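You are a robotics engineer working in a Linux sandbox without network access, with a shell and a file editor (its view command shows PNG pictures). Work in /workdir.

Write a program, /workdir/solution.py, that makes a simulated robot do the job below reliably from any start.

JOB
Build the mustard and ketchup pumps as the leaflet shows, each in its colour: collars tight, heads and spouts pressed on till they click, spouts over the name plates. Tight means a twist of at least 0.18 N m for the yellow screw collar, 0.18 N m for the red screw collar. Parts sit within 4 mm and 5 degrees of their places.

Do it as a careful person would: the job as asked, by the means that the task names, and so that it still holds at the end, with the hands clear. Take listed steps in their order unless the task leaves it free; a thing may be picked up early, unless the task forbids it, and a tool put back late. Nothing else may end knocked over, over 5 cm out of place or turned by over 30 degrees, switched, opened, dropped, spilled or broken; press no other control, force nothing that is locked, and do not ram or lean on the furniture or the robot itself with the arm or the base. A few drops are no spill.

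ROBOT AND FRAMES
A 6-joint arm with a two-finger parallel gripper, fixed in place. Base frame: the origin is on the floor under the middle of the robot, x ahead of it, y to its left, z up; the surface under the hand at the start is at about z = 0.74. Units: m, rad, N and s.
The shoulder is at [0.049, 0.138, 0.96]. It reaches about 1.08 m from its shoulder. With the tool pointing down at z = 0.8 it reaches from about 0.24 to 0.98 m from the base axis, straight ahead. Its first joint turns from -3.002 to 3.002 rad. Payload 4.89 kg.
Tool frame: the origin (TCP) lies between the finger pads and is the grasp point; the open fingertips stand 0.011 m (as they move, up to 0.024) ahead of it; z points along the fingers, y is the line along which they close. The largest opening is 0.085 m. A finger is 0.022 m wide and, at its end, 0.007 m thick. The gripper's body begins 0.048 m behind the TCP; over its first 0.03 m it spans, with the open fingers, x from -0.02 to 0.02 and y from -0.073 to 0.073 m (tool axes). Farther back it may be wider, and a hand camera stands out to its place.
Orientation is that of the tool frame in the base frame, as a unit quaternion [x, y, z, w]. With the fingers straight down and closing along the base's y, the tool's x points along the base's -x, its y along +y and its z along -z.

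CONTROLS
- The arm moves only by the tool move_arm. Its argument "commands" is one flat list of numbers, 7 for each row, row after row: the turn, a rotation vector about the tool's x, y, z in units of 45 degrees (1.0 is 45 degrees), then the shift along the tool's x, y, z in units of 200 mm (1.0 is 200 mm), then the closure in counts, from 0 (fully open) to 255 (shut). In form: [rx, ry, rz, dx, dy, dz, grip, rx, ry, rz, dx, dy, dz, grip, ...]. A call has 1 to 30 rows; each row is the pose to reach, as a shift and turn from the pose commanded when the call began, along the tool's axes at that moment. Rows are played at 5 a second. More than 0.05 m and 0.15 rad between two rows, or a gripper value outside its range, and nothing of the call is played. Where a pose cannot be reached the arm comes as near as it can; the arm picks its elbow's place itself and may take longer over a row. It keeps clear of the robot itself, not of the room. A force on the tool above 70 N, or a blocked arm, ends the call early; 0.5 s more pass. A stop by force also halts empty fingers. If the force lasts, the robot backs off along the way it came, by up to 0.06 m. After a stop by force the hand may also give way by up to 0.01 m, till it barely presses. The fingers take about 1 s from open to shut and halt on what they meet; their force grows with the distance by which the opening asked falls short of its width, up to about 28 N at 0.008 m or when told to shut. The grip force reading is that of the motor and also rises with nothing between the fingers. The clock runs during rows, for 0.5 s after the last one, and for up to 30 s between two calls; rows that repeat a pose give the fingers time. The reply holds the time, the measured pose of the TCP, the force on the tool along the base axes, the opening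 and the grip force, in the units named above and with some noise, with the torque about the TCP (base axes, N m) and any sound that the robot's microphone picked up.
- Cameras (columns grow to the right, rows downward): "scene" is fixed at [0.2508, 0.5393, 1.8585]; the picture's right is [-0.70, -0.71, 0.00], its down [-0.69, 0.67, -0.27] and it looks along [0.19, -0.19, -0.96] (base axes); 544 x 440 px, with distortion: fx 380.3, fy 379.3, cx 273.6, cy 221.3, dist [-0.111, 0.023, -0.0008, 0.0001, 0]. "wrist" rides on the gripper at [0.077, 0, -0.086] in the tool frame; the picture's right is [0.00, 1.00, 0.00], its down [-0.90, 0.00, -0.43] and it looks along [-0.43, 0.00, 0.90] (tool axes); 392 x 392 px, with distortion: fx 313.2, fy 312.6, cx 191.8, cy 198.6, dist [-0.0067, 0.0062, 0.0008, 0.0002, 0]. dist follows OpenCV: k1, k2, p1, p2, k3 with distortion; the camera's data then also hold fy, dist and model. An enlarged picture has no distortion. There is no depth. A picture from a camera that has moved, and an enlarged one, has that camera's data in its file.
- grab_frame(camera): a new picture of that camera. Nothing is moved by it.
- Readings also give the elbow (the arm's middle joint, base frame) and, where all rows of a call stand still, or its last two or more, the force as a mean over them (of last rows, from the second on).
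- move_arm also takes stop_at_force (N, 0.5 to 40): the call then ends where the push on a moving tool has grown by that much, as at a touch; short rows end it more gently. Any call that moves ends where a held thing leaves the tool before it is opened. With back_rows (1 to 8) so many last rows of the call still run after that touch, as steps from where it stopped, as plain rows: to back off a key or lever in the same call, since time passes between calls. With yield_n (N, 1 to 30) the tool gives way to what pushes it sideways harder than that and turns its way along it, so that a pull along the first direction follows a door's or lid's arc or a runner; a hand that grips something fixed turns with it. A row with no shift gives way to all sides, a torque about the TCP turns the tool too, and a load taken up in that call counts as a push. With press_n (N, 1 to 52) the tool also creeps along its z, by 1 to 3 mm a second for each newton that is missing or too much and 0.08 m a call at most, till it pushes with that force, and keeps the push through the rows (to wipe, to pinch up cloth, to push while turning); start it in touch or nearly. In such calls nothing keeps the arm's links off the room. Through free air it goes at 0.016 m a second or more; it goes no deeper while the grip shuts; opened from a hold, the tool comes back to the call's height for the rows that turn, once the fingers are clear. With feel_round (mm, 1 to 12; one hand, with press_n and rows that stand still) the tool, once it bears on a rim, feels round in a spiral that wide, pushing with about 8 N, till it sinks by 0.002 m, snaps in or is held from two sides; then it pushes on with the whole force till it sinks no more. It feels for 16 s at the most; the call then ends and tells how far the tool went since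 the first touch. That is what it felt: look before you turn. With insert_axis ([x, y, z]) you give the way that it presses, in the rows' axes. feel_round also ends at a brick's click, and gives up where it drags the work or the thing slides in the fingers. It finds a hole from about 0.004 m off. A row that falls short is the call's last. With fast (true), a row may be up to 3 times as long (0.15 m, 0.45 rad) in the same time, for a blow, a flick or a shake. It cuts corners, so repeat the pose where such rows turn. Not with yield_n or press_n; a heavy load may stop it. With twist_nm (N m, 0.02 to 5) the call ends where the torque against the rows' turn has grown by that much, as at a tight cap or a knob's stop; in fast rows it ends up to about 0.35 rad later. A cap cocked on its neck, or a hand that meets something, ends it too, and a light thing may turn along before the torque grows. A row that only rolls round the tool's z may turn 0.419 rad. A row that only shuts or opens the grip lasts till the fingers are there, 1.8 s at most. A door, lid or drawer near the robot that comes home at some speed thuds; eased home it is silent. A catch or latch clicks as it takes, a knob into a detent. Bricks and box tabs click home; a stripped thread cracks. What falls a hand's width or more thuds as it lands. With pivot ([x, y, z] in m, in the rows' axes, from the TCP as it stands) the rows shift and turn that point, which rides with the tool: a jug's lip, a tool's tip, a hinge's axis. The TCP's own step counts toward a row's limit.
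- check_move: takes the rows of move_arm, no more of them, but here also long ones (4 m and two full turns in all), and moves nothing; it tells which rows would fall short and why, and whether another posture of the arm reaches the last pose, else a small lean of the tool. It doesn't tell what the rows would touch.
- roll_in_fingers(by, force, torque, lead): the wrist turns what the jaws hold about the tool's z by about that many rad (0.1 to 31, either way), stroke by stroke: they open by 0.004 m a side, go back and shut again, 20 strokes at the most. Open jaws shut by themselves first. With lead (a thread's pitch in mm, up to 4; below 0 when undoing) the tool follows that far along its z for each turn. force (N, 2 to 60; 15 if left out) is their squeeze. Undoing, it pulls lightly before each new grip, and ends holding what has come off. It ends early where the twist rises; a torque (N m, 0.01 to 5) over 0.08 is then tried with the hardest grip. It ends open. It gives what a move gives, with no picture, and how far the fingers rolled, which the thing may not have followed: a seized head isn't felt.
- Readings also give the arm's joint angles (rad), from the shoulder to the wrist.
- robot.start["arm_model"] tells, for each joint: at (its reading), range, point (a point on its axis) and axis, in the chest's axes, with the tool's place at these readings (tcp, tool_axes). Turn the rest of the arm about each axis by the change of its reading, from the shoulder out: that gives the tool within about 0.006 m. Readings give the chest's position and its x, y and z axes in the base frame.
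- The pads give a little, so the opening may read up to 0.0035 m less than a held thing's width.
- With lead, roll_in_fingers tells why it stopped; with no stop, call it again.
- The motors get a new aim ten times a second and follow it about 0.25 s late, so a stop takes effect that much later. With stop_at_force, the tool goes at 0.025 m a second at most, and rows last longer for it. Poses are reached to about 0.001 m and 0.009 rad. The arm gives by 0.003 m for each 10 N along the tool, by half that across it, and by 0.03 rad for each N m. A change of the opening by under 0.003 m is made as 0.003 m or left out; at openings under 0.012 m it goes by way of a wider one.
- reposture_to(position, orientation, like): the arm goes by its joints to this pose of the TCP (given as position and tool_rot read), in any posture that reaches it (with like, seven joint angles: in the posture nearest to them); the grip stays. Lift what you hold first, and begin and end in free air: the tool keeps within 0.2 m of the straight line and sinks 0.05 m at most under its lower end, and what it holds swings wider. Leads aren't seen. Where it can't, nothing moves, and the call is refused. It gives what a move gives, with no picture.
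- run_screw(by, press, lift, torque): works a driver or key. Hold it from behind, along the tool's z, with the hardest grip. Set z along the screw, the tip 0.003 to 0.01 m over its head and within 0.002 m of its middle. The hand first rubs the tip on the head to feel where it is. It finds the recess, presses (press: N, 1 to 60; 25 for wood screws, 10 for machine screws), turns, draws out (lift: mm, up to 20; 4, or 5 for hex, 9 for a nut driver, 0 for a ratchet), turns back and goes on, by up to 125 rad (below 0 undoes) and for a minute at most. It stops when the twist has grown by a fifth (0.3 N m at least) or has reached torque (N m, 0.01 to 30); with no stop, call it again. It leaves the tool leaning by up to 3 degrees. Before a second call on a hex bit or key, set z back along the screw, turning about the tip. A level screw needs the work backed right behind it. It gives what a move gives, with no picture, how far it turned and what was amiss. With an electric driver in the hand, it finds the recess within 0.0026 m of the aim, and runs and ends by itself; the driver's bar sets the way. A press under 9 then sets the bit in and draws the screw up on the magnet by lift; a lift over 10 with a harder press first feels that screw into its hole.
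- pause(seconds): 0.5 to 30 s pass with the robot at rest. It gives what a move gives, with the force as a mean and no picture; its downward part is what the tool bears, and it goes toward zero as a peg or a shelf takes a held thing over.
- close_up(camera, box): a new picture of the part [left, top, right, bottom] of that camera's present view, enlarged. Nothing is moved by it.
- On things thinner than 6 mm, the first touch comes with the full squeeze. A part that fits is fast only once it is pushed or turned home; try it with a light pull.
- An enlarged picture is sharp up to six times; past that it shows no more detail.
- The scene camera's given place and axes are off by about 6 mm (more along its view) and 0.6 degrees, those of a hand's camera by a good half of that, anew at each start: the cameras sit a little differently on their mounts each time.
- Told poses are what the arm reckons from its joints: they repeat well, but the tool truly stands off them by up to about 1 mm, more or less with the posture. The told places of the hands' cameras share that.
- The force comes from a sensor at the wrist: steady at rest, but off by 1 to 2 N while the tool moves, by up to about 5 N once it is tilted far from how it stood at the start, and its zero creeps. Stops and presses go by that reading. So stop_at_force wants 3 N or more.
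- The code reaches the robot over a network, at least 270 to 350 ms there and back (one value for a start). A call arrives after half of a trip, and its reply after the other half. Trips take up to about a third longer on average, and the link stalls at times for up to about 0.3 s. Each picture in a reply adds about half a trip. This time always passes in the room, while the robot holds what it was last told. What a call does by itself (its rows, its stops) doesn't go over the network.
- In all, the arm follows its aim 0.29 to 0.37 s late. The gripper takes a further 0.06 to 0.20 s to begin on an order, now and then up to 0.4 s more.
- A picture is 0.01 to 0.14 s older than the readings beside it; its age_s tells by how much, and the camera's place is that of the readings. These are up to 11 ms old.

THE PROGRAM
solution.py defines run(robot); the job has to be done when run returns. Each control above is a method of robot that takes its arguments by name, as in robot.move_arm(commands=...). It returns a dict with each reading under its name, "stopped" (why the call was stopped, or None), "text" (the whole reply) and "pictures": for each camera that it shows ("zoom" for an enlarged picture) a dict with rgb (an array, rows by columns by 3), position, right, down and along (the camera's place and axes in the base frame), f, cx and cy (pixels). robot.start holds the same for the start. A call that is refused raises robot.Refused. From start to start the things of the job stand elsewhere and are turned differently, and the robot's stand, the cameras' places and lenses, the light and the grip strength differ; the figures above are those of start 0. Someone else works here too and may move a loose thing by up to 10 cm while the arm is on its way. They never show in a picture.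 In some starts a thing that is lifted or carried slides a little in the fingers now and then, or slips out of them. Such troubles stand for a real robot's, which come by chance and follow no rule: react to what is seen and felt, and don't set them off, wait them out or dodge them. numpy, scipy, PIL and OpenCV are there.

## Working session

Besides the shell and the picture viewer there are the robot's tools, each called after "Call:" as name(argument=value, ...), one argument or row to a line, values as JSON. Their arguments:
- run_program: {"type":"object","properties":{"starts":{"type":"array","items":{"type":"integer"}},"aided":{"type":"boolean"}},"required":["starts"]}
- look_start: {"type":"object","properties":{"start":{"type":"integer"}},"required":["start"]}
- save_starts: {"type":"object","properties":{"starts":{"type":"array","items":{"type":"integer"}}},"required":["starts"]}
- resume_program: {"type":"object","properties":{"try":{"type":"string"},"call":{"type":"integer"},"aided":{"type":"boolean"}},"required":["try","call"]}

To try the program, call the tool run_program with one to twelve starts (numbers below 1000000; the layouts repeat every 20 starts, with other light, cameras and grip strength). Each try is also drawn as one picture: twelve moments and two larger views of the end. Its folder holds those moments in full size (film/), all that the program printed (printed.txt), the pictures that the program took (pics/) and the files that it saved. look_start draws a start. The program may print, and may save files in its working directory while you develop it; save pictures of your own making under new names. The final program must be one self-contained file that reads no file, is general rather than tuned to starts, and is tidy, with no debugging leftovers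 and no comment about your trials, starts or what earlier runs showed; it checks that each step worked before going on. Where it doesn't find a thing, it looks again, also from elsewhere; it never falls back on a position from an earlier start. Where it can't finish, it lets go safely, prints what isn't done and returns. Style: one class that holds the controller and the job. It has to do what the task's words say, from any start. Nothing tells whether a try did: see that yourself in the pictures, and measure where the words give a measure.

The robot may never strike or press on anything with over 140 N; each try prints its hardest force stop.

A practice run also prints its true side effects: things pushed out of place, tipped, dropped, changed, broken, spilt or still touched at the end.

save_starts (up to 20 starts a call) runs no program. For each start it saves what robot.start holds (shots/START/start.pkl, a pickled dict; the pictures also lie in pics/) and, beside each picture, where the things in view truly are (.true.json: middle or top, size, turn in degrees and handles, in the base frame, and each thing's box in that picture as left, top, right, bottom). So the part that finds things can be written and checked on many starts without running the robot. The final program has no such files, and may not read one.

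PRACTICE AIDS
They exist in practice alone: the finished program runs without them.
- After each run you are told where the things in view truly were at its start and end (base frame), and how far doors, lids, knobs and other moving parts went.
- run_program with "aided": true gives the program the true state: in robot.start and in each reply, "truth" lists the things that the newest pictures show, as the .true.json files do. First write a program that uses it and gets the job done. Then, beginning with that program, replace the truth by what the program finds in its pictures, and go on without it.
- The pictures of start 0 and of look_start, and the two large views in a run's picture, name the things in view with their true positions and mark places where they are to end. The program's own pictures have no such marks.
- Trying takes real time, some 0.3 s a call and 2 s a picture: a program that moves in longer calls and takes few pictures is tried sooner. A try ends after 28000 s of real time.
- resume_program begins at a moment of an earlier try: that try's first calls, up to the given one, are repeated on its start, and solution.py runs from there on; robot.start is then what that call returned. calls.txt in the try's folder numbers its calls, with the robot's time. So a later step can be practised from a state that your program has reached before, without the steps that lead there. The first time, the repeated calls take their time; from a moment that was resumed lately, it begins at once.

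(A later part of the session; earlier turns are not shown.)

```bash
cd /workdir && cat src/d_job.py
```

```text
    # ------------------------------------------------------------------------------ finding

    def sweep(self, round_):
        """Pictures of the whole table from above; every round looks from other places."""
        turn, shift = ((0, 0), (60, 0.12), (-60, -0.12))[round_]
        views = []
        for row, x in enumerate((0.46, 0.72, 0.98)):
            for y in (-0.3, 0.02, 0.34, 0.66)[::-1 if row % 2 else 1]:
                target = np.array([x - abs(shift) / 2, y + shift, TABLE])
                views.append(self.look_at(target, turn, 78, 0.51, TABLE + 0.33))
        return [view for view in views if view]

    def detect(self, kind, colour, views, area=WORK_AREA):
        if kind in BLOCK_HOLES:
            return self.find_in_block(kind, colour, views)
        return self.find(kind, colour, views, area)

    def locate(self, kind, colour, sweeps):
        """Adds a thing to the known ones, sweeping the table again while it is not found."""
        while (frame := self.detect(kind, colour, sum(sweeps, []))) is None:
            if len(sweeps) == 3:
                raise RuntimeError(f"the {colour or ''} {kind} was not found")
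            sweeps.append(self.sweep(len(sweeps)))
        self.things.append(SimpleNamespace(kind=kind, colour=colour, pose=frame, lost=False))
        return self.things[-1]

    def calibrate(self, stand):
        """Finds how the camera sits on its mount, from views of the stand from all round."""
        views = [self.look_at(self.middle(stand), turn, pitch, distance, TABLE + 0.2, stand)
                 for turn, pitch, distance in ((-130, 65, 0.33), (-55, 80, 0.29), (0, 48, 0.34),
                                               (65, 65, 0.36), (135, 65, 0.31))]
        views = [view for view in views if view]
        for _ in range(3):
            if self.fit(stand, views, (5, 5, 0, 0, 0, 1.5), mount_spread=(4, 4, 8, 0.4, 0.4, 0.4)) > 0.65:
                return
        raise RuntimeError('the camera could not be calibrated on the stand')

    def survey(self):
        """Finds every thing of the job."""
        self.move(self.raised(self.tool, TABLE + 0.36))
        sweeps = [self.sweep(0)]
        self.table = self.outline_table(sweeps[0])
        stand = self.locate('stand', None, sweeps)
        leaflet = self.locate('leaflet', None, sweeps)
        self.calibrate(stand)
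        self.fit(leaflet, sweeps[0], (10, 10, 0, 0, 0, 1))
        for pump in self.pumps.values():
            pump['stand'] = stand
        for kind in ('block', 'well', 'barrel'):
            for _ in COLOURS:
                self.locate(kind, None, sweeps)
        for kind in ('plate', 'collar', 'head'):
            for colour in COLOURS:
                self.locate(kind, colour, sweeps)
        views = self.view_blocks()
        for kind in BLOCK_HOLES:
            for colour in COLOURS:
                self.locate(kind, colour, [views])

    def view_blocks(self):
        """Pictures of the drying blocks from two sides."""
        views = []
        for block in [thing for thing in self.things if thing.kind == 'block']:
            pair = [self.look_at(self.middle(block) + 0.05 * UP, turn, 55, 0.33, TABLE + 0.2)
                    for turn in (-30, 30)]
            pair = [view for view in pair if view]
            self.fit(block, pair, (2, 2, 0, 0, 0, 1))
            views += pair
        return views

    def confirm(self, thing, view, shift=3):
        """Tells whether a picture shows a thing where it is believed; if so, refines its pose."""
        before = thing.pose
        lean = 1.5 if thing.kind in BLOCK_HOLES else 0.2
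        match = self.fit(thing, [view], (shift, shift, 0.3, lean, lean, 3 if SHAPES[thing.kind].period else 0))
        if match > 0.4 and self.paint_match(thing, [view]) > 0.3:
            return True
        thing.pose = before
        return False

    def search(self, thing):
        """Finds a thing again that is not where it was: nearby first, then all over the table."""
        near = self.middle(thing) * (1, 1, 0) + TABLE * UP
        self.things = [other for other in self.things if other is not thing]
        area = (*(near[:2] - 0.2), *(near[:2] + 0.2))
        views = []
        for turn in (0, 70, -70):
            views += filter(None, [self.look_at(near, turn, 78, 0.42, TABLE + 0.25)])
            frame = self.detect(thing.kind, thing.colour, views, area) if views else None
            if frame is not None:
                break
        else:
            frame = self.locate(thing.kind, thing.colour, [self.sweep(0)]).pose
            self.things.pop()
        thing.pose, thing.lost = frame, False
        self.things.append(thing)

    # ------------------------------------------------------------------------------ planning

    def seat(self, kind, colour):
        """Where a part belongs, going by what it is put on."""
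        pump, plan = self.pumps[colour], STEPS[kind]
        parent = pump[plan.parent]
        side = -1 if colour == 'yellow' else 1
        x, y, _ = carried(parent.pose, plan.mouth[None] * (side, 1, 1))[0]
        yaw = yaw_of(pump['stand'].pose)
        if SHAPES[parent.kind].period:
            twist = (yaw_of(parent.pose) - yaw + np.pi / 2) % np.pi - np.pi / 2
            yaw += twist / 2 if kind == 'spout' else twist
        return pose((x, y, plan.seat), (0, 0, yaw))

    def effort(self, tools, room):
        """The cost of working at some poses: tilt, turning of the wrist and want of room."""
        tilt = angle_between(tools[:, :3, 2], -UP)
        roll = arm_at(tools).roll
        cost = ((tilt / (30 * DEG)) ** 2 + 4 * (1 - room.clip(max=0.02) / 0.02) ** 2
                + 0.05 * np.abs(roll - arm_at(self.tool[None]).roll) + 0.04 * roll ** 2)
        return np.where(room > 2.5 * MM, cost, np.inf)

    def landing(self, part, hold, colour):
        """The cost and the turn of the easiest way to bring a part, so held, to its seat."""
        plan = STEPS[part.kind]
        seat = self.seat(part.kind, colour)
        yaws = np.arange(0, 2 * np.pi - 0.01, SHAPES[part.kind].period or 15 * DEG)
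        tools = np.array([seat @ yawed(yaw) @ hold.tool for yaw in yaws])
        poised = lifted(tools, plan.stroke)
        room = np.min([self.clearance(poses, hold.width + 14 * MM, close_to=self.pumps[colour].values())
                       for poses in (tools, backed(tools, 0.04), poised, backed(poised, 0.06))], axis=0)
        cost = self.effort(tools, room)
        return cost.min(), yaws[cost.argmin()]

    def holds_for(self, part):
        """The grips with which a part can be taken, the easiest first."""
        options = []
        supports = [part] + [thing for thing in self.things if thing.kind == 'block']
        for rank, (point, width, depth, angles) in enumerate(GRIPS[part.kind]):
            centre = pose(np.array(point) * MM)
            forward = pose((0, 0, depth * MM - finger_reach(width * MM)))
            holds = np.array([centre @ yawed(angle * DEG) @ DOWNWARD @ pitched(tilt * DEG) @ forward
                              for angle in angles for tilt in range(-60, 61, 10)])
            tools = part.pose @ holds
            possible = ((tools[:, 2, 2] < -np.cos(52 * DEG)) & (np.abs(tools[:, 2, 1]) < 0.2)
                        & arm_at(tools).in_reach & arm_at(lifted(tools, 0.05)).in_reach)
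            holds, tools = holds[possible], tools[possible]
            if not len(holds):
                continue
            room = np.min([self.clearance(backed(tools, way), (width + 20) * MM, close_to=supports)
                           for way in (0, 0.03, 0.09)], axis=0)
            sight = angle_between((holds @ self.mount)[:, :3, 3] - centre[:3, 3], UP)
            costs = self.effort(tools, room) + 0.3 * rank + (1 - sight / (30 * DEG)).clip(0)
            options += [SimpleNamespace(cost=cost, tool=hold, width=width * MM, centre=centre[:3, 3])
                        for cost, hold in zip(costs, holds) if cost < np.inf]
        return sorted(options, key=lambda hold: hold.cost)

    def choose_hold(self, part, colour):
        """The grip with which a part is most easily both taken and put in; or None."""
        best, least = None, np.inf
        for hold in self.holds_for(part):
            if hold.cost + 0.2 > least:
                break
            total = hold.cost + self.landing(part, hold, colour)[0]
            if total < least:
                best, least = hold, total
        return best

    def free_place(self, part, hold):
        """A pose on a clear part of the table to which a part, so held, can be brought; or None."""
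        places = np.array([(x, y, TABLE) for x in np.arange(0.3, 0.8, 0.04) for y in np.arange(-0.5, 0.8, 0.04)
                           if self.on_table((x, y), 0.08) and 0.45 < np.hypot(x - SHOULDER[0], y) < 0.75])
        room = np.min([distance_to(SHAPES[thing.kind].solids, thing.pose, places)
                       for thing in self.things if thing is not part], axis=0)
        merit = room.clip(max=0.16) - 0.1 * np.linalg.norm(places - part.pose[:3, 3], axis=1)
        for place in places[np.argsort(-merit)[:12]]:
            poses = np.array([pose(place) @ yawed(angle * DEG) for angle in ALL_ROUND])
            tools = poses @ hold.tool
            room = np.min([self.clearance(frames, hold.width + 14 * MM, close_to=[part])
                           for frames in (tools, backed(tools, 0.08), lifted(tools, 0.05))], axis=0)
            cost = self.effort(tools, room)
            if cost.min() < np.inf:
                return poses[cost.argmin()]
        return None

    # ------------------------------------------------------------------------------ the job

    def pick(self, part, hold):
        """Takes a part and lifts it clear."""
        self.set_grip(hold.width + 20 * MM)
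        self.travel(backed(part.pose @ hold.tool, 0.09))
        if not self.confirm(part, self.photo()):
            part.lost = True
            raise RuntimeError(f'the {part.kind} has been moved')
        self.move(backed(part.pose @ hold.tool, 0.045))
        if self.move(part.pose @ hold.tool, force=8)['stopped']:
            raise RuntimeError(f'the fingers met something at the {part.kind}')
        if not self.confirm(part, self.photo(part), shift=1.5):
            part.lost = True
            raise RuntimeError(f'the {part.kind} has been moved')
        miss = inverse(self.tool) @ part.pose @ hold.tool
        if np.linalg.norm(miss[:3, 3]) > 1.2 * MM:
            self.move(part.pose @ hold.tool, force=8)
        self.set_grip(0)
        if abs(self.opening - hold.width + 1 * MM) > 4 * MM:
            self.set_grip(hold.width + 20 * MM)
            raise RuntimeError(f'the fingers did not close on the {part.kind}')
        self.held, self.hold = part, hold
        part.home = part.pose
        self.move(lifted(self.tool, 0.045))

    def measure_hold(self, view):
        """Finds how the part sits in the fingers."""
        part = self.held
        pivot = self.tool.copy()
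        pivot[:3, 3] = carried(part.pose, self.hold.centre[None])[0]
        for spread in ((1.5, 0.7, 1.5, 0.5, 2, 0.7), (5, 1, 5, 1, 8, 1.5)):
            part.pose = self.tool @ inverse(self.hold.tool)
            if self.fit(part, [view], spread, pivot) > 0.5:
                self.hold.tool = inverse(part.pose) @ self.tool
                return
        raise RuntimeError(f'the {part.kind} is not seen in the fingers')

    def insert(self, colour, offset):
        """Brings the held part over its seat and lowers it; tells whether it went home."""
        part, plan = self.held, STEPS[self.held.kind]
        parent = self.pumps[colour][plan.parent]
        cost, yaw = self.landing(part, self.hold, colour)
        if cost == np.inf:
            raise RuntimeError(f'there is no room to put the {part.kind} in')

        def seated():
            return pose((*offset, 0)) @ self.seat(part.kind, colour) @ yawed(yaw) @ self.hold.tool

        self.travel(backed(lifted(seated(), plan.stroke), 0.06))
        view = self.photo(part, parent)
        self.measure_hold(view)
        if not self.confirm(parent, view, shift=1.5):
            raise RuntimeError(f'the {parent.kind} is not seen in its place')
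        self.settle(lifted(seated(), plan.stroke))
        self.move(lifted(seated(), -4 * MM), force=8)
        if plan.click and part.pose[2, 3] < plan.seat + 9 * MM:
            self.move(lifted(seated(), -12 * MM), force=26)
        self.move(self.tool)
        if part.pose[2, 3] < plan.seat + 2.5 * MM:
            return True
        self.move(lifted(seated(), plan.stroke))
        return False

    def release(self):
        part, self.held = self.held, None
        self.set_grip(self.hold.width + 14 * MM)
        self.move(backed(self.tool, 0.08))
        return part

    def height_error(self, part, seat):
        """Looks at a part just put in and tells how far above a seat it is."""
        if self.fit(part, [self.photo(part)], (0.8, 0.8, 2.5, 1, 1, 2 if SHAPES[part.kind].period else 0)) < 0.4:
            part.lost = True
            raise RuntimeError(f'the {part.kind} is not seen in its place')
        return part.pose[2, 3] - seat

    def set_down(self, place):
        """Puts the held part down at a pose."""
        tool = place @ self.hold.tool
        self.travel(lifted(tool, 0.045))
        self.move(lifted(tool, -8 * MM), force=6)
        self.release()

    def bring_nearer(self, part):
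        """Moves a part that is awkward to take to where it is easy."""
        for hold in self.holds_for(part):
            if (place := self.free_place(part, hold)) is not None:
                self.pick(part, hold)
                self.measure_hold(self.photo(part))
                return self.set_down(place)
        raise RuntimeError(f'the {part.kind} cannot be reached')

    def fit_part(self, part, colour):
        """Takes a part from where it is and puts it in its place."""
        if self.choose_hold(part, colour) is None:
            self.bring_nearer(part)
        if (hold := self.choose_hold(part, colour)) is None:
            raise RuntimeError(f'there is no grip with which to put the {part.kind} in')
        self.pick(part, hold)
        offsets = [(0, 0), (0, 0)] + [(size * np.cos(a), size * np.sin(a)) for size in (1.2 * MM, 2.2 * MM)
                                      for a in np.arange(4) * np.pi / 2]
        if not any(self.insert(colour, offset) for offset in offsets):
            raise RuntimeError(f'the {part.kind} did not go in')
        self.release()
        if self.height_error(part, STEPS[part.kind].seat) > 3 * MM:
            raise RuntimeError(f'the {part.kind} is not down on its seat')

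    def tighten(self, collar, colour):
        """Screws a collar down till it is tight."""
        (point, width, depth, angles), = GRIPS['collar']
        pump = self.pumps[colour]
        for _ in range(4):
            neck = self.seat('barrel', colour)
            neck[2, 3] = collar.pose[2, 3] + point[2] * MM - depth * MM + finger_reach(width * MM)
            tools = np.array([neck @ yawed(angle * DEG) @ DOWNWARD for angle in angles])
            room = np.min([self.clearance(tools @ yawed(turn), 66 * MM, close_to=[collar, *pump.values()])
                           for turn in np.linspace(0, 2.6, 8)], axis=0)
            cost = self.effort(tools, room) + 10 * (arm_at(tools).roll > 0.2)
            if cost.min() == np.inf:
                raise RuntimeError('there is no room to turn the collar')
            tool = tools[cost.argmin()]
            self.set_grip(64 * MM)
            self.travel(backed(tool, 0.06))
            self.move(tool, force=8)
            self.settle(tool)
            reply = self.note(self.robot.roll_in_fingers(by=16, force=15, torque=TIGHT_TWIST, lead=THREAD_PITCH))
            self.aim, self.aperture = self.tool, 64 * MM
            self.move(backed(self.tool, 0.08))
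            collar.pose[2, 3] = TIGHT_COLLAR_SEAT + 2 * MM
            down = self.height_error(collar, TIGHT_COLLAR_SEAT) < 2.5 * MM
            if down and 'rose to the torque' in reply['text']:
                return
        raise RuntimeError('the collar did not tighten')

    def back_off(self):
        """Puts what is held back where it was taken, and lifts the hand."""
        if self.held:
            self.set_down(self.held.home)
        else:
            self.move(backed(self.tool, 0.05))

    def do_step(self, kind, colour):
        """One step of the leaflet for one pump, tried again after whatever goes wrong."""
        built = [part for pump in self.pumps.values() for part in pump.values()]
        loose = [thing for thing in self.things if thing.kind == kind and thing.colour in (None, colour)
                 and not any(thing is part for part in built)]
        part = max(loose, key=lambda thing: thing.pose[1, 3])
        for _ in range(3):
            try:
                if part.lost:
                    self.search(part)
                self.fit_part(part, colour)
                if kind == 'collar':
                    self.tighten(part, colour)
                self.pumps[colour][kind] = part
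                return
            except RuntimeError as trouble:
                print(f'{colour} {kind}: {trouble}; trying again')
                self.back_off()
        raise RuntimeError(f'the {colour} {kind} could not be fitted')

    def run(self):
        try:
            self.survey()
            for kind in STEPS:
                for colour in COLOURS:
                    self.do_step(kind, colour)
            print('Both pumps are built.')
        except RuntimeError as trouble:
            left = [f'{colour} {kind}' for kind in STEPS for colour in COLOURS if kind not in self.pumps[colour]]
            print(f"Stopped: {trouble}. Not done: {', '.join(left)}.")
        self.move(self.raised(self.tool, TABLE + 0.3))


def run(robot):
    PumpBuilder(robot).run()
```

```bash
cd /workdir && cat src/z_dev.py build.sh ed.py lg.py rv.py plantest.py
```

```text
# ======== development logger (not part of the final program)
import pickle, time, traceback, os
np.set_printoptions(precision=2, suppress=True, linewidth=200)
def _vec(M): return np.r_[M[:3, 3] * 1000, turn_of(M) / DEG]
def _tpose(t):
    T = pose((t['centre'][0], t['centre'][1], t['foot_top_z'][0]), (0, 0, t['yaw'] * DEG))
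    return T @ pose((0, 0.024, 0)) if 'spout' in t['name'] else T
class _Spy:
    def __init__(s, robot, log): s.r = robot; s.start = robot.start; s.Refused = robot.Refused; s.n = 0; s.t = 0; s.truth = robot.start.get('truth', []); s.log = log; s.seen = {}
    def __getattr__(s, name):
        def call(**kw):
            s.n += 1; r = getattr(s.r, name)(**kw); s.t = r.get('t', s.t); s.last = r
            if r.get('truth'):
                s.truth = r['truth']
                for t in s.truth: s.seen[(t['name'], round(t['centre'][0], 2), round(t['centre'][1], 2))] = t
            if name == 'roll_in_fingers': s.log('   roll', r['text'].replace('\n', ' | ')[-900:])
            elif r.get('stopped') or r.get('heard') or 'out of reach' in r.get('text', ''):
                s.log('   reply', name, 'stopped:', (r.get('stopped') or '')[:60], 'heard:', r.get('heard'), 'F', r.get('contact_force'), 'p', r.get('position'), 'w', r.get('grip_width'), [l for l in r['text'].split('\n') if 'out of reach' in l] or '')
            return r
        return call
class Dev(PumpBuilder):
    def __init__(s, robot):
        s.f = open('log.txt', 'w'); s.t0 = time.time(); s.rec = []; s.pics = []; s.quiet = 0
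        super().__init__(_Spy(robot, s.log))
    def log(s, *a): print(f'[{s.robot.n} {s.robot.t:.0f}s {time.time() - s.t0:.0f}r]', *a, file=s.f, flush=True)
    def view_from(s, p):
        v = super().view_from(p); v.id = len(s.pics)
        s.pics.append(dict(pic={**p, 'rgb': cv2.imencode('.png', p['rgb'])[1]}, tool=s.tool, opening=s.opening, truth=s.robot.truth, call=s.robot.n)); return v
    def err(s, t, L=None):
        L = [u for u in (L or s.robot.truth) if u['name'].endswith(t.kind) and (t.colour is None or u['name'].startswith(t.colour))]
        if not L: return ''
        c = s.middle(t); u = min(L, key=lambda u: np.linalg.norm(u['centre'] - c)); p = np.degrees(SHAPES[t.kind].period) or 1e-6
        return f"truth_err {(c - u['centre']) * 1000} yaw {(np.degrees(yaw_of(t.pose)) - u['yaw'] + p / 2) % p - p / 2:.1f} tilt {angle_between(t.pose[:3, 2], UP) / DEG:.1f}/{u['tilt']}"
    def fit(s, t, views, spread, pivot=None, **kw):
        b = t.pose.copy(); m = super().fit(t, views, spread, pivot, **kw)
        if not s.quiet:
            ax = np.eye(3) if pivot is None else pivot[:3, :3]; o = b[:3, 3] if pivot is None else pivot[:3, 3]; D = t.pose @ inverse(b)
            s.log(f'  fit {t.kind} v{views[0].id} m={m:.2f} paint={s.paint_match(t, views):.2f}', 'hand' if pivot is not None else '', 'd', (carried(D, o[None])[0] - o) @ ax * 1000, turn_of(D) @ ax / DEG, s.err(t), _vec(s.mount_error) if kw else '')
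            s.rec.append(dict(kind=t.kind, colour=t.colour, before=b, after=t.pose.copy(), views=[v.id for v in views], spread=spread, pivot=pivot, match=m, mount=s.mount_error.copy(), things=[(o.kind, o.colour, o.pose.copy()) for o in s.things if o is not t]))
        return m
    def detect(s, kind, colour, views, *a, **kw):
        s.quiet += 1
        try: r = super().detect(kind, colour, views, *a, **kw)
        finally: s.quiet -= 1
        s.log(' detect', kind, colour, len(views), [round(float(t.merit), 2) for t in s.found], None if r is None else (r[:3, 3], s.err(SimpleNamespace(kind=kind, colour=colour, pose=r), list(s.robot.seen.values()))))
        return r
    def do_step(s, kind, colour): s.log('STEP', kind, colour); super().do_step(kind, colour)
    def pick(s, part, h):
        T = part.pose @ h.tool
        s.log(f' hold cost {h.cost:.2f} centre', h.centre * 1000, f'tilt {angle_between(T[:3, 2], -UP) / DEG:.0f} roll {arm_at(T[None]).roll[0]:.2f} at', T[:3, 3].round(3).tolist()); super().pick(part, h)
    def set_down(s, place): s.log(' set_down', place[:3, 3]); super().set_down(place)
    def insert(s, colour, offset):
        p = s.held; r = super().insert(colour, offset); s.log(' insert', r, np.array(offset) * 1000, f'dz {(p.pose[2, 3] - STEPS[p.kind].seat) * 1000:.1f} w {s.opening * 1000:.1f}'); return r
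    def back_off(s): s.log('TROUBLE', traceback.format_exc().strip().split('\n')[-1]); super().back_off()
def run(robot):
    d = Dev(robot)
    try: d.run()
    except Exception: d.log(traceback.format_exc()); print(traceback.format_exc()[-600:])
    finally: d.log('END'); pickle.dump(dict(pics=d.pics, rec=d.rec), open('rec.pkl', 'wb'))
cd /workdir; cat src/a_head.py src/b_see.py src/c_move.py src/d_job.py > final.py
if [ "$1" = final ]; then cp final.py solution.py; else cat final.py src/z_dev.py > solution.py; fi
python3 -m pyflakes final.py 2>/dev/null; python3 -c "import ast;ast.parse(open('/workdir/solution.py').read())"; wc -l final.py
def sub(f,a,b,n=1):
    s=open(f).read(); assert s.count(a)>=1,(f,a); open(f,'w').write(s.replace(a,b,n))
def between(f,a,z,b):
    """replace from a up to (not including) z"""
    s=open(f).read(); i=s.index(a); j=s.index(z,i+1); open(f,'w').write(s[:i]+b+s[j:])
A,B,C,D,Z='src/a_head.py','src/b_see.py','src/c_move.py','src/d_job.py','src/z_dev.py'
import sys,re,glob
# brief view of the logs of a run: troubles, rolls, weak fits, large truth errors
for f in sorted(glob.glob(f'runs/{sys.argv[1]}_start*/log.txt')):
    print('==',f); step=''
    for l in open(f):
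        l=l.rstrip()
        if 'STEP' in l: step=l.split('STEP')[1]
        show='TROUBLE' in l or 'END' in l or 'roll t' in l or 'Traceback' in l or 'insert False' in l or 'set_down' in l or 'NOTE' in l or 'thud' in l or 'crack' in l or 'out of reach' in l
        m=re.search(r'fit (\w+) v\d+ m=([\d.]+) paint=([\d.]+)',l)
        if m and m[1]!='leaflet' and (float(m[2])<0.52 or float(m[3])<0.4): show=True
        e=re.search(r'truth_err \[([^\]]*)\]',l)
        if e and m and m[1]!='leaflet' and max(abs(float(x)) for x in e[1].split())>3.2: show=True
        d=re.search(r'hand d \[([^\]]*)\] \[([^\]]*)\]',l)
        if d and (max(abs(float(x)) for x in d[1].split())>2.5 or max(abs(float(x)) for x in d[2].split())>2): show=True
        m=re.search(r'detect (\w+) \w+ \d+ \[([\d.]*)',l)
        if m and (l.endswith('None') or float(m[2])<0.15): show=True
        if 'roll t' in l: l=l.split('roll t')[0]+' roll '+' | '.join(x for x in l.split(' | ') if re.search('torque|stopped|roll|heard',x) and 'tool_rot' not in x)[-260:]
        if show: print(step,l[:int(sys.argv[2]) if len(sys.argv)>2 else 200])
# replay helper: load a run's record and draw fits
import pickle,sys
exec(open('/workdir/final.py').read())
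from PIL import Image
np.set_printoptions(precision=2,suppress=True,linewidth=200)
class Rec:
    def __init__(s,run):
        s.R=pickle.load(open(f'/workdir/runs/{run}/rec.pkl','rb')); s.b=PumpBuilder(SimpleNamespace(start=pickle.load(open('/workdir/shots/0/start.pkl','rb'))))
    def view(s,i):
        p=s.R['pics'][i]; s.b.tool=p['tool']; s.b.opening=p['opening']; v=s.b.view_from({**p['pic'],'rgb':cv2.imdecode(p['pic']['rgb'],1)}); v.rgb=cv2.imdecode(p['pic']['rgb'],1); return v
    def fitrec(s,i,kind=None):
        r=[r for r in s.R['rec'] if r['views'][0]==i and kind in(None,r['kind'])][0]; b=s.b
        b.mount_error=r['mount']; b.things=[SimpleNamespace(kind=k,colour=c,pose=T) for k,c,T in r['things']]
        t=SimpleNamespace(kind=r['kind'],colour=r['colour'],pose=r['after']); b.things.append(t); return r,t
    def draw(s,v,things,size=600,spots=True,crop=True):
        b=s.b; P=np.vstack([b.project(v,carried(t.pose,SHAPES[t.kind].skin)) for t in things]).clip(0,v.rgb.shape[0]-1); c=(P.min(0)+P.max(0))/2; h=(P.max(0)-P.min(0)).max()*.6+5
        if not crop: h=v.rgb.shape[0]/2; c=np.array([h,h])
        k=size/2/h; M=np.array([[k,0,size/2-k*c[0]],[0,k,size/2-k*c[1]]]); im=cv2.warpAffine(v.rgb,M,(size,size),flags=cv2.INTER_CUBIC)
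        def dots(p,col):
            for q in b.project(v,p)@M[:,:2].T+M[:,2]: cv2.circle(im,(int(q[0]),int(q[1])),1,col,-1)
        for t in things:
            p,_=b.contour(t,b.camera_of(v)[:3,3]); dots(p[b.visible(t,v,p)],(255,0,255))
            if spots:
                for ch,p in b.spots(t).items():
                    p=p[b.visible(t,v,p)]
                    if len(p): ok=b.sample(v,v.paint,p)[:,ch]>.5; dots(p[ok],(0,255,0)); dots(p[~ok],(0,0,255))
        return im
def save(ims,name,cols=3):
    ims=ims+[0*ims[0]]*(-len(ims)%cols); Image.fromarray(np.vstack([np.hstack(ims[i:i+cols]) for i in range(0,len(ims),cols)])).save(f'/workdir/v/{name}.png')
# offline: plan every step of the 20 layouts from the true places, with a fake robot
import sys,time,pickle,json
exec(open('final.py').read())
from base import ik
np.set_printoptions(precision=2,suppress=True,linewidth=200)
def tpose(t):
    T=pose((t['centre'][0],t['centre'][1],t['foot_top_z'][0]),(0,0,t['yaw']*DEG))
    return T@pose((0,0.024,0)) if 'spout' in t['name'] else T
class Fake(PumpBuilder):
    def play(s,poses,**o):
        assert arm_at(poses).in_reach.all(),'unreachable'
        steps=inverse(np.concatenate([s.tool[None],poses[:-1]]))@poses
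        assert np.linalg.norm(turn_of(steps),axis=1).max()<0.15 and np.linalg.norm(steps[:,:3,3],axis=1).max()<0.05 and len(poses)<=30
        s.rows+=len(poses); s.calls+=1
        s.tool=s.aim=poses[-1]; s.opening=s.aperture or s.w
        if s.held: s.held.pose=s.tool@inverse(s.hold.tool)
        return dict(stopped=None)
    def photo(s,*a): return 1
    def confirm(s,*a,**k): return True
    def measure_hold(s,v): pass
    def height_error(s,p,z): p.pose=lifted(p.pose,z-p.pose[2,3]); return 0
    def pick(s,p,h):
        s.w=h.width; T=p.pose@h.tool
        s.out+=f' {p.kind[:4]}:{angle_between(T[:3,2],-UP)/DEG:.0f}°'+('*' if h.centre[1] else '')+(f'({h.cost:.1f})' if h.cost>3 else ''); super().pick(p,h)
    def tighten(s,c,col): c.pose[2,3]=TIGHT_COLLAR_SEAT
    def back_off(s): raise
for S in map(int,sys.argv[1:]):
    d=pickle.load(open(f'shots/{S}/start.pkl','rb')); b=Fake(SimpleNamespace(start=d)); b.rows=b.calls=0; b.out=''; th={}
    for c in ('scene','wrist'):
        for t in json.load(open(f'shots/{S}/pics/000_{c}.true.json'))['things']: th[(t['name'],tuple(t['centre']))]=t
    def add(k,c,T): b.things.append(SimpleNamespace(kind=k,colour=c,pose=T,lost=False)); return b.things[-1]
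    for t in th.values():
        k=t['name'].split()[-1]; c=t['name'].split()[0]; c=c if c in COLOURS else None
        if k!='block': add(k,c,tpose(t))
        if k=='plunger': add('block',None,lifted(tpose(t),-0.006))
    st=[t for t in b.things if t.kind=='stand'][0]
    if not any(t.kind=='leaflet' for t in b.things): add('leaflet',None,pose(({1:.893,2:.899,7:1.083,8:1.045,11:1.039,17:.926,19:1.034}.get(S,max(.88,st.pose[0,3]+.27)),st.pose[1,3]-.02,TABLE),(0,0,-np.pi/2)))
    b.table=np.float32([[.28,-.4],[1.1,-.4],[1.1,.8],[.28,.8]])
    for p in b.pumps.values(): p['stand']=st
    t0=time.time(); th=b.things; b.things=[]; b.move(b.raised(b.tool,TABLE+.36)); n=len(b.sweep(0)); b.things=th
    try:
        for k in STEPS:
            for c in COLOURS:
                if any(t.kind==k and t.colour in(None,c) for t in b.things): b.do_step(k,c)
    except Exception as e: b.out+=' FAIL '+repr(e)
    print(S,n,b.calls,b.rows,f'{time.time()-t0:.0f}s',b.out,flush=True)
```

View /workdir/start0/pics/000_scene.png

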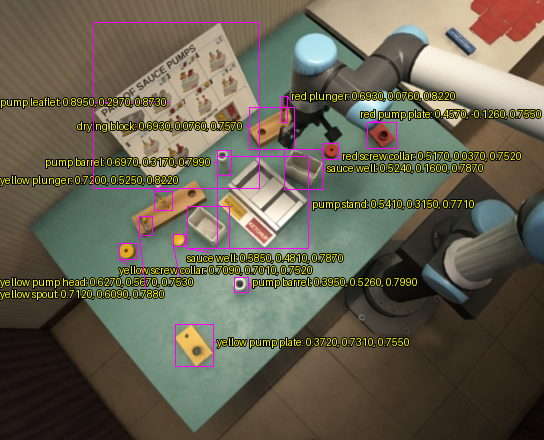

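```bash
cd /workdir && ls; ls runs; ls runs/019_start8 runs/019_start8/film; ls v | head -80; cat t9.py; cat t7.py; cat shots/8/pics/000_scene.true.json | head -c 2500
```

```text
base.py
build.sh
dimfit.py
ed.py
ex1.py
ex2.py
ex2b.py
ex3.py
ex4.py
ex5.py
ex6.py
ex7.py
final.py
fitdev.py
k.py
lg.py
mont.py
mounts.pkl
pics
plantest.py
runs
rv.py
shots
solution.py
src
src_old_head.py
start0
t1.py
t2.py
t3.py
t4.py
t5.py
t6.py
t7.py
t8.py
t9.py
tools.py
tr.py
v
002_start0
003_start0
004_start0
005_start0
006_start4
007_start4
008_start4
009_start24
009_start4
010_start24
011_start24
012_start101
012_start102
012_start107
012_start108
012_start111
012_start114
012_start117
012_start119
013_start18
014_start18
015_start0
015_start1
015_start13
015_start8
016_start13
017_start13
018_start0
018_start1
018_start13
019_start0
019_start1
019_start13
019_start8
020_start0
020_start1
020_start2
020_start3
runs/019_start8:
calls.txt
film
film.png
log.txt
pics
printed.txt
rec.pkl
solution.py

runs/019_start8/film:
00_0s.png
01_25s.png
02_50s.png
03_131s.png
04_169s.png
05_211s.png
06_263s.png
07_330s.png
08_412s.png
09_568s.png
10_704s.png
11_864s.png
a.png
arm.png
b.png
c.png
h1.png
h2.png
p.png
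from rv import *
for run in ('019_start13','019_start0','019_start1','019_start8'):
    R=Rec(run); b=R.b; S={}
    r,t=R.fitrec(13,'stand'); W=[]
    for i in r['views']:
        v=R.view(i); p=b.spots(t)[PAINTS.index('pale')]; p=p[b.visible(t,v,p)]; W.append(b.sample(v,v.image,p))
    W=np.vstack(W); W=W[(W.max(1)<245)&(W.min(1)>np.median(W.min(1)))]; W=np.median(W/W.mean(1,keepdims=True),0); print(W)
    def add(t,V):
        for v in V:
            hsv=cv2.cvtColor(cv2.blur(v.rgb,(3,3)).astype(np.float32)/W,cv2.COLOR_RGB2HSV); hsv[...,0]=(hsv[...,0]+60)%360-60
            for ch,p in b.spots(t).items():
                eye=b.camera_of(v)[:3,3]; ok=b.visible(t,v,p)&(distance_to(SHAPES[t.kind].solids,t.pose,p+2*MM*unit(eye-p))>.9*MM)
                if ok.any(): S.setdefault((t.kind,PAINTS[ch]),[]).append(b.sample(v,hsv,p[ok]))
    for r in R.R['rec']:
        if r['match']>.45:
            _,t=R.fitrec(r['views'][0],r['kind']); add(t,[R.view(i) for i in r['views']])
    if '13' in run:
        r,t=R.fitrec(20,'block'); V=[R.view(i) for i in (18,19,20,21)]
        bl=[x for x in b.things if x.kind=='block']
        for block,c in zip(bl,COLOURS):
            add(SimpleNamespace(kind='spout',colour=c,pose=block.pose@pose(np.array((-80*np.sign(np.sin(yaw_of(block.pose)))*(-1 if c=='yellow' else 1),0,9))*MM,(0,0,np.pi))),V)
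            add(SimpleNamespace(kind='plunger',colour=c,pose=lifted(block.pose,.006)),V)
    im=np.vstack([R.view(i).rgb[:200].reshape(-1,3)[::50] for i in range(1,13)]).astype(np.float32)/W; S[('x','table')]=[cv2.cvtColor(im[None],cv2.COLOR_RGB2HSV)[0][im[:,1]>im[:,0]*1.15]]
    print(run)
    for k in sorted(S,key=lambda k:k[::-1]):
        a=np.vstack(S[k]); print('  ',k,len(a),'hue',np.percentile(a[:,0],[10,50,90]).round(),'sat',np.percentile(a[:,1],[10,50,90]),'val',np.percentile(a[:,2],[10,50,90]).round())
exec(open('plantest.py').read().split("for S in")[0])
d=pickle.load(open('shots/8/start.pkl','rb')); b=Fake(SimpleNamespace(start=d))
part=SimpleNamespace(kind='plate',colour='yellow',pose=pose((0.856,0.699,TABLE),(0,0,111*DEG))); b.things=[part]
for rank,(point,width,depth,angles) in enumerate(GRIPS['plate']):
    centre=pose(np.array(point)*MM); forward=pose((0,0,depth*MM-finger_reach(width*MM)))
    for angle in angles:
        for tilt in range(-70,71,10):
            T=(part.pose@centre@yawed(angle*DEG)@DOWNWARD@pitched(tilt*DEG)@forward)[None]
            a=arm_at(T)
            if a.in_reach[0]: print(point,angle,tilt,'roll %.2f'%a.roll[0],'room %.1f'%(b.clearance(T,(width+20)*MM,close_to=[part])[0]*1000), arm_at(lifted(T,.05)).in_reach)
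{"time_s": 0.0, "things": [{"name": "pump stand", "centre": [0.794, 0.187, 0.771], "size": [0.2, 0.179, 0.062], "yaw": -143.0, "tilt": 0, "foot_top_z": [0.74, 0.802], "box": [255, 123, 360, 229]}, {"name": "sauce well", "centre": [0.569, 0.343, 0.787], "size": [0.056, 0.096, 0.095], "yaw": 170.0, "tilt": 0, "foot_top_z": [0.74, 0.835], "box": [197, 235, 243, 277]}, {"name": "yellow pump plate", "centre": [0.856, 0.699, 0.755], "size": [0.058, 0.098, 0.03], "yaw": 111.0, "tilt": 0, "foot_top_z": [0.74, 0.77], "box": [98, 108, 125, 148]}, {"name": "pump barrel", "centre": [0.751, 0.463, 0.799], "size": [0.033, 0.033, 0.119], "yaw": -140.0, "tilt": 0, "foot_top_z": [0.74, 0.859], "box": [177, 158, 197, 185]}, {"name": "yellow plunger", "centre": [0.846, 0.475, 0.822], "size": [0.017, 0.017, 0.152], "yaw": -86.0, "tilt": 0, "foot_top_z": [0.746, 0.898], "box": [182, 117, 198, 144]}, {"name": "sauce well", "centre": [0.525, 0.005, 0.787], "size": [0.056, 0.096, 0.095], "yaw": -17.0, "tilt": 0, "foot_top_z": [0.74, 0.835], "box": [349, 277, 373, 285]}, {"name": "red pump plate", "centre": [0.647, -0.048, 0.755], "size": [0.058, 0.098, 0.03], "yaw": -6.0, "tilt": 0, "foot_top_z": [0.74, 0.77], "box": [371, 236, 417, 271]}, {"name": "pump barrel", "centre": [0.964, -0.052, 0.799], "size": [0.033, 0.033, 0.119], "yaw": -167.0, "tilt": 0, "foot_top_z": [0.74, 0.859], "box": [403, 107, 426, 137]}, {"name": "red plunger", "centre": [0.824, -0.083, 0.822], "size": [0.017, 0.017, 0.152], "yaw": -83.0, "tilt": 0, "foot_top_z": [0.746, 0.898], "box": [414, 163, 435, 187]}, {"name": "yellow screw collar", "centre": [0.548, 0.456, 0.752], "size": [0.044, 0.044, 0.024], "yaw": -5.0, "tilt": 0, "foot_top_z": [0.74, 0.764], "box": [168, 250, 187, 269]}, {"name": "yellow pump head", "centre":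 [0.652, 0.411, 0.753], "size": [0.035, 0.035, 0.026], "yaw": 106.0, "tilt": 0, "foot_top_z": [0.74, 0.766], "box": [196, 213, 212, 228]}, {"name": "yellow spout", "centre": [0.816, 0.553, 0.788], "size": [0.018, 0.066, 0.076], "yaw": -86.0, "tilt": 2, "foot_top_z": [0.749, 0.827], "box": [153, 130, 166, 155]}, {"name": "red screw collar", "centre": [0.614, -0.197, 0.752], "size": [0.044, 0.044, 0.024], "yaw": 72.0, "tilt": 0, "foot_top_z": [0.74, 0.764], "box": [444, 267, 464, 286]}, {"name": "red pump head", "centre": [0.563, 0.099, 0.753], "size": [0.035, 0.035, 0.026], "yaw": -175.0, "tilt": 0, "foot_top_z": [0.74, 0.766], "box": [320, 270, 336, 286]}, {"name": "red spout", "centre": [0
```

```bash
cd /workdir && sh build.sh && python3 t9.py
```

```text
1145 final.py
[1.08 0.99 0.93]
019_start13
   ('leaflet', 'pale') 458 hue [32. 37. 60.] sat [0.08 0.12 0.27] val [ 27. 142. 171.]
   ('stand', 'pale') 585 hue [  4.  37. 236.] sat [0.01 0.04 0.11] val [ 51. 122. 195.]
   ('plunger', 'red') 128 hue [ 6. 15. 28.] sat [0.32 0.66 0.79] val [ 90. 109. 141.]
   ('spout', 'red') 74 hue [ 6. 12. 26.] sat [0.51 0.72 0.86] val [ 81. 110. 147.]
   ('stand', 'red') 327 hue [-3.  3. 10.] sat [0.12 0.39 0.67] val [110. 148. 186.]
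   ('x', 'table') 11452 hue [166. 170. 174.] sat [0.2  0.23 0.27] val [103. 131. 157.]
   ('block', 'wood') 260 hue [31. 33. 63.] sat [0.19 0.47 0.54] val [ 98. 136. 177.]
   ('plunger', 'yellow') 128 hue [36. 40. 51.] sat [0.46 0.7  0.88] val [ 94. 120. 160.]
   ('spout', 'yellow') 102 hue [36. 38. 41.] sat [0.6  0.84 0.93] val [ 89. 111. 157.]
   ('stand', 'yellow') 336 hue [38. 40. 44.] sat [0.17 0.51 0.71] val [113. 156. 198.]
[1.1  1.01 0.89]
019_start0
   ('barrel', 'pale') 1079 hue [ 38.  74. 153.] sat [0.02 0.07 0.21] val [ 34.  94. 140.]
   ('stand', 'pale') 685 hue [  5.  98. 237.] sat [0.02 0.05 0.11] val [ 52. 123. 209.]
   ('well', 'pale') 1082 hue [ 35.  39. 111.] sat [0.07 0.16 0.22] val [ 57.  93. 152.]
   ('collar', 'red') 888 hue [ 4.  5. 11.] sat [0.41 0.74 0.84] val [ 56. 100. 135.]
   ('head', 'red') 562 hue [ 4.  5. 10.] sat [0.43 0.71 0.86] val [ 48.  99. 133.]
   ('plate', 'red') 673 hue [ 4.  5. 11.] sat [0.22 0.61 0.82] val [ 73. 126. 159.]
   ('plunger', 'red') 120 hue [ 5. 12. 24.] sat [0.23 0.63 0.81] val [ 63.  98. 134.]
   ('spout', 'red') 66 hue [13. 20. 26.] sat [0.35 0.52 0.67] val [ 78.  92. 110.]
   ('stand', 'red') 374 hue [-5.  4. 17.] sat [0.07 0.3  0.65] val [119. 155. 190.]
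   ('x', 'table') 11851 hue [164. 169. 174.] sat [0.19 0.23 0.27] val [ 91. 122. 143.]
   ('block', 'wood') 260 hue [31. 34. 59.] sat [0.19 0.49 0.55] val [ 93. 132. 163.]
   ('collar', 'yellow') 987 hue [40. 42. 50.] sat [0.49 0.86 0.94] val [ 49.  99. 140.]
   ('head', 'yellow') 553 hue [39. 42. 51.] sat [0.48 0.81 0.95] val [ 52.  83. 155.]
   ('plate', 'yellow') 551 hue [38. 41. 54.] sat [0.28 0.68 0.9 ] val [ 50. 132. 174.]
   ('plunger', 'yellow') 157 hue [35. 40. 50.] sat [0.41 0.68 0.85] val [ 62. 102. 123.]
   ('spout', 'yellow') 113 hue [ 33.  40. 100.] sat [0.13 0.49 0.88] val [ 29.  68. 102.]
   ('stand', 'yellow') 368 hue [34. 40. 43.] sat [0.13 0.5  0.72] val [118. 161. 200.]
[1.05 1.02 0.94]
019_start1
   ('barrel', 'pale') 1118 hue [ 41. 125. 175.] sat [0.02 0.07 0.19] val [ 32.  94. 162.]
   ('leaflet', 'pale') 398 hue [ 34.  40. 158.] sat [0.07 0.11 0.27] val [ 34. 150. 187.]
   ('stand', 'pale') 684 hue [  7. 111. 225.] sat [0.01 0.05 0.11] val [ 64. 135. 227.]
   ('well', 'pale') 886 hue [ 36.  40. 134.] sat [0.08 0.14 0.21] val [ 61. 104. 170.]
   ('collar', 'red') 1058 hue [ 3.  5. 12.] sat [0.38 0.7  0.82] val [ 59. 115. 154.]
   ('head', 'red') 541 hue [ 3.  5. 12.] sat [0.41 0.71 0.82] val [ 55. 102. 154.]
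   ('plate', 'red') 478 hue [ 3.  4. 11.] sat [0.19 0.59 0.77] val [ 97. 134. 174.]
   ('plunger', 'red') 114 hue [ 4. 10. 21.] sat [0.3  0.65 0.79] val [ 72. 111. 136.]
   ('spout', 'red') 111 hue [10. 17. 31.] sat [0.32 0.58 0.7 ] val [ 41.  87. 109.]
   ('stand', 'red') 579 hue [ 2.  4. 11.] sat [0.14 0.42 0.68] val [117. 157. 198.]
   ('x', 'table') 11634 hue [166. 170. 174.] sat [0.19 0.23 0.27] val [100. 130. 153.]
   ('block', 'wood') 258 hue [30. 34. 57.] sat [0.22 0.46 0.54] val [104. 146. 188.]
   ('collar', 'yellow') 1115 hue [40. 44. 51.] sat [0.57 0.84 0.94] val [ 49. 102. 178.]
   ('head', 'yellow') 538 hue [41. 43. 51.] sat [0.5  0.89 0.98] val [ 61.  91. 179.]
   ('plate', 'yellow') 733 hue [40. 42. 50.] sat [0.39 0.66 0.95] val [ 73. 141. 198.]
   ('plunger', 'yellow') 114 hue [34. 40. 44.] sat [0.51 0.71 0.87] val [ 57.  98. 127.]
   ('spout', 'yellow') 84 hue [35. 41. 58.] sat [0.22 0.71 0.89] val [ 28.  78. 114.]
   ('stand', 'yellow') 572 hue [38. 41. 43.] sat [0.22 0.54 0.75] val [107. 164. 209.]
[1.   1.02 0.98]
019_start8
   ('leaflet', 'pale') 404 hue [31. 38. 97.] sat [0.07 0.09 0.23] val [ 32. 150. 192.]
   ('stand', 'pale') 677 hue [ 20. 117. 236.] sat [0.01 0.04 0.09] val [ 58. 126. 192.]
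   ('well', 'pale') 888 hue [ 35.  40. 116.] sat [0.07 0.14 0.23] val [ 51.  99. 156.]
   ('plate', 'red') 385 hue [2. 4. 7.] sat [0.35 0.64 0.81] val [ 84. 121. 152.]
   ('stand', 'red') 523 hue [-13.   1.   7.] sat [0.12 0.33 0.59] val [143. 166. 212.]
   ('x', 'table') 11688 hue [168. 174. 179.] sat [0.21 0.25 0.29] val [104. 130. 153.]
   ('block', 'wood') 260 hue [30. 33. 53.] sat [0.23 0.47 0.55] val [ 91. 126. 165.]
   ('plate', 'yellow') 655 hue [39. 45. 94.] sat [0.25 0.7  0.92] val [ 48. 126. 192.]
   ('stand', 'yellow') 527 hue [37. 41. 44.] sat [0.19 0.55 0.76] val [128. 175. 203.]
```

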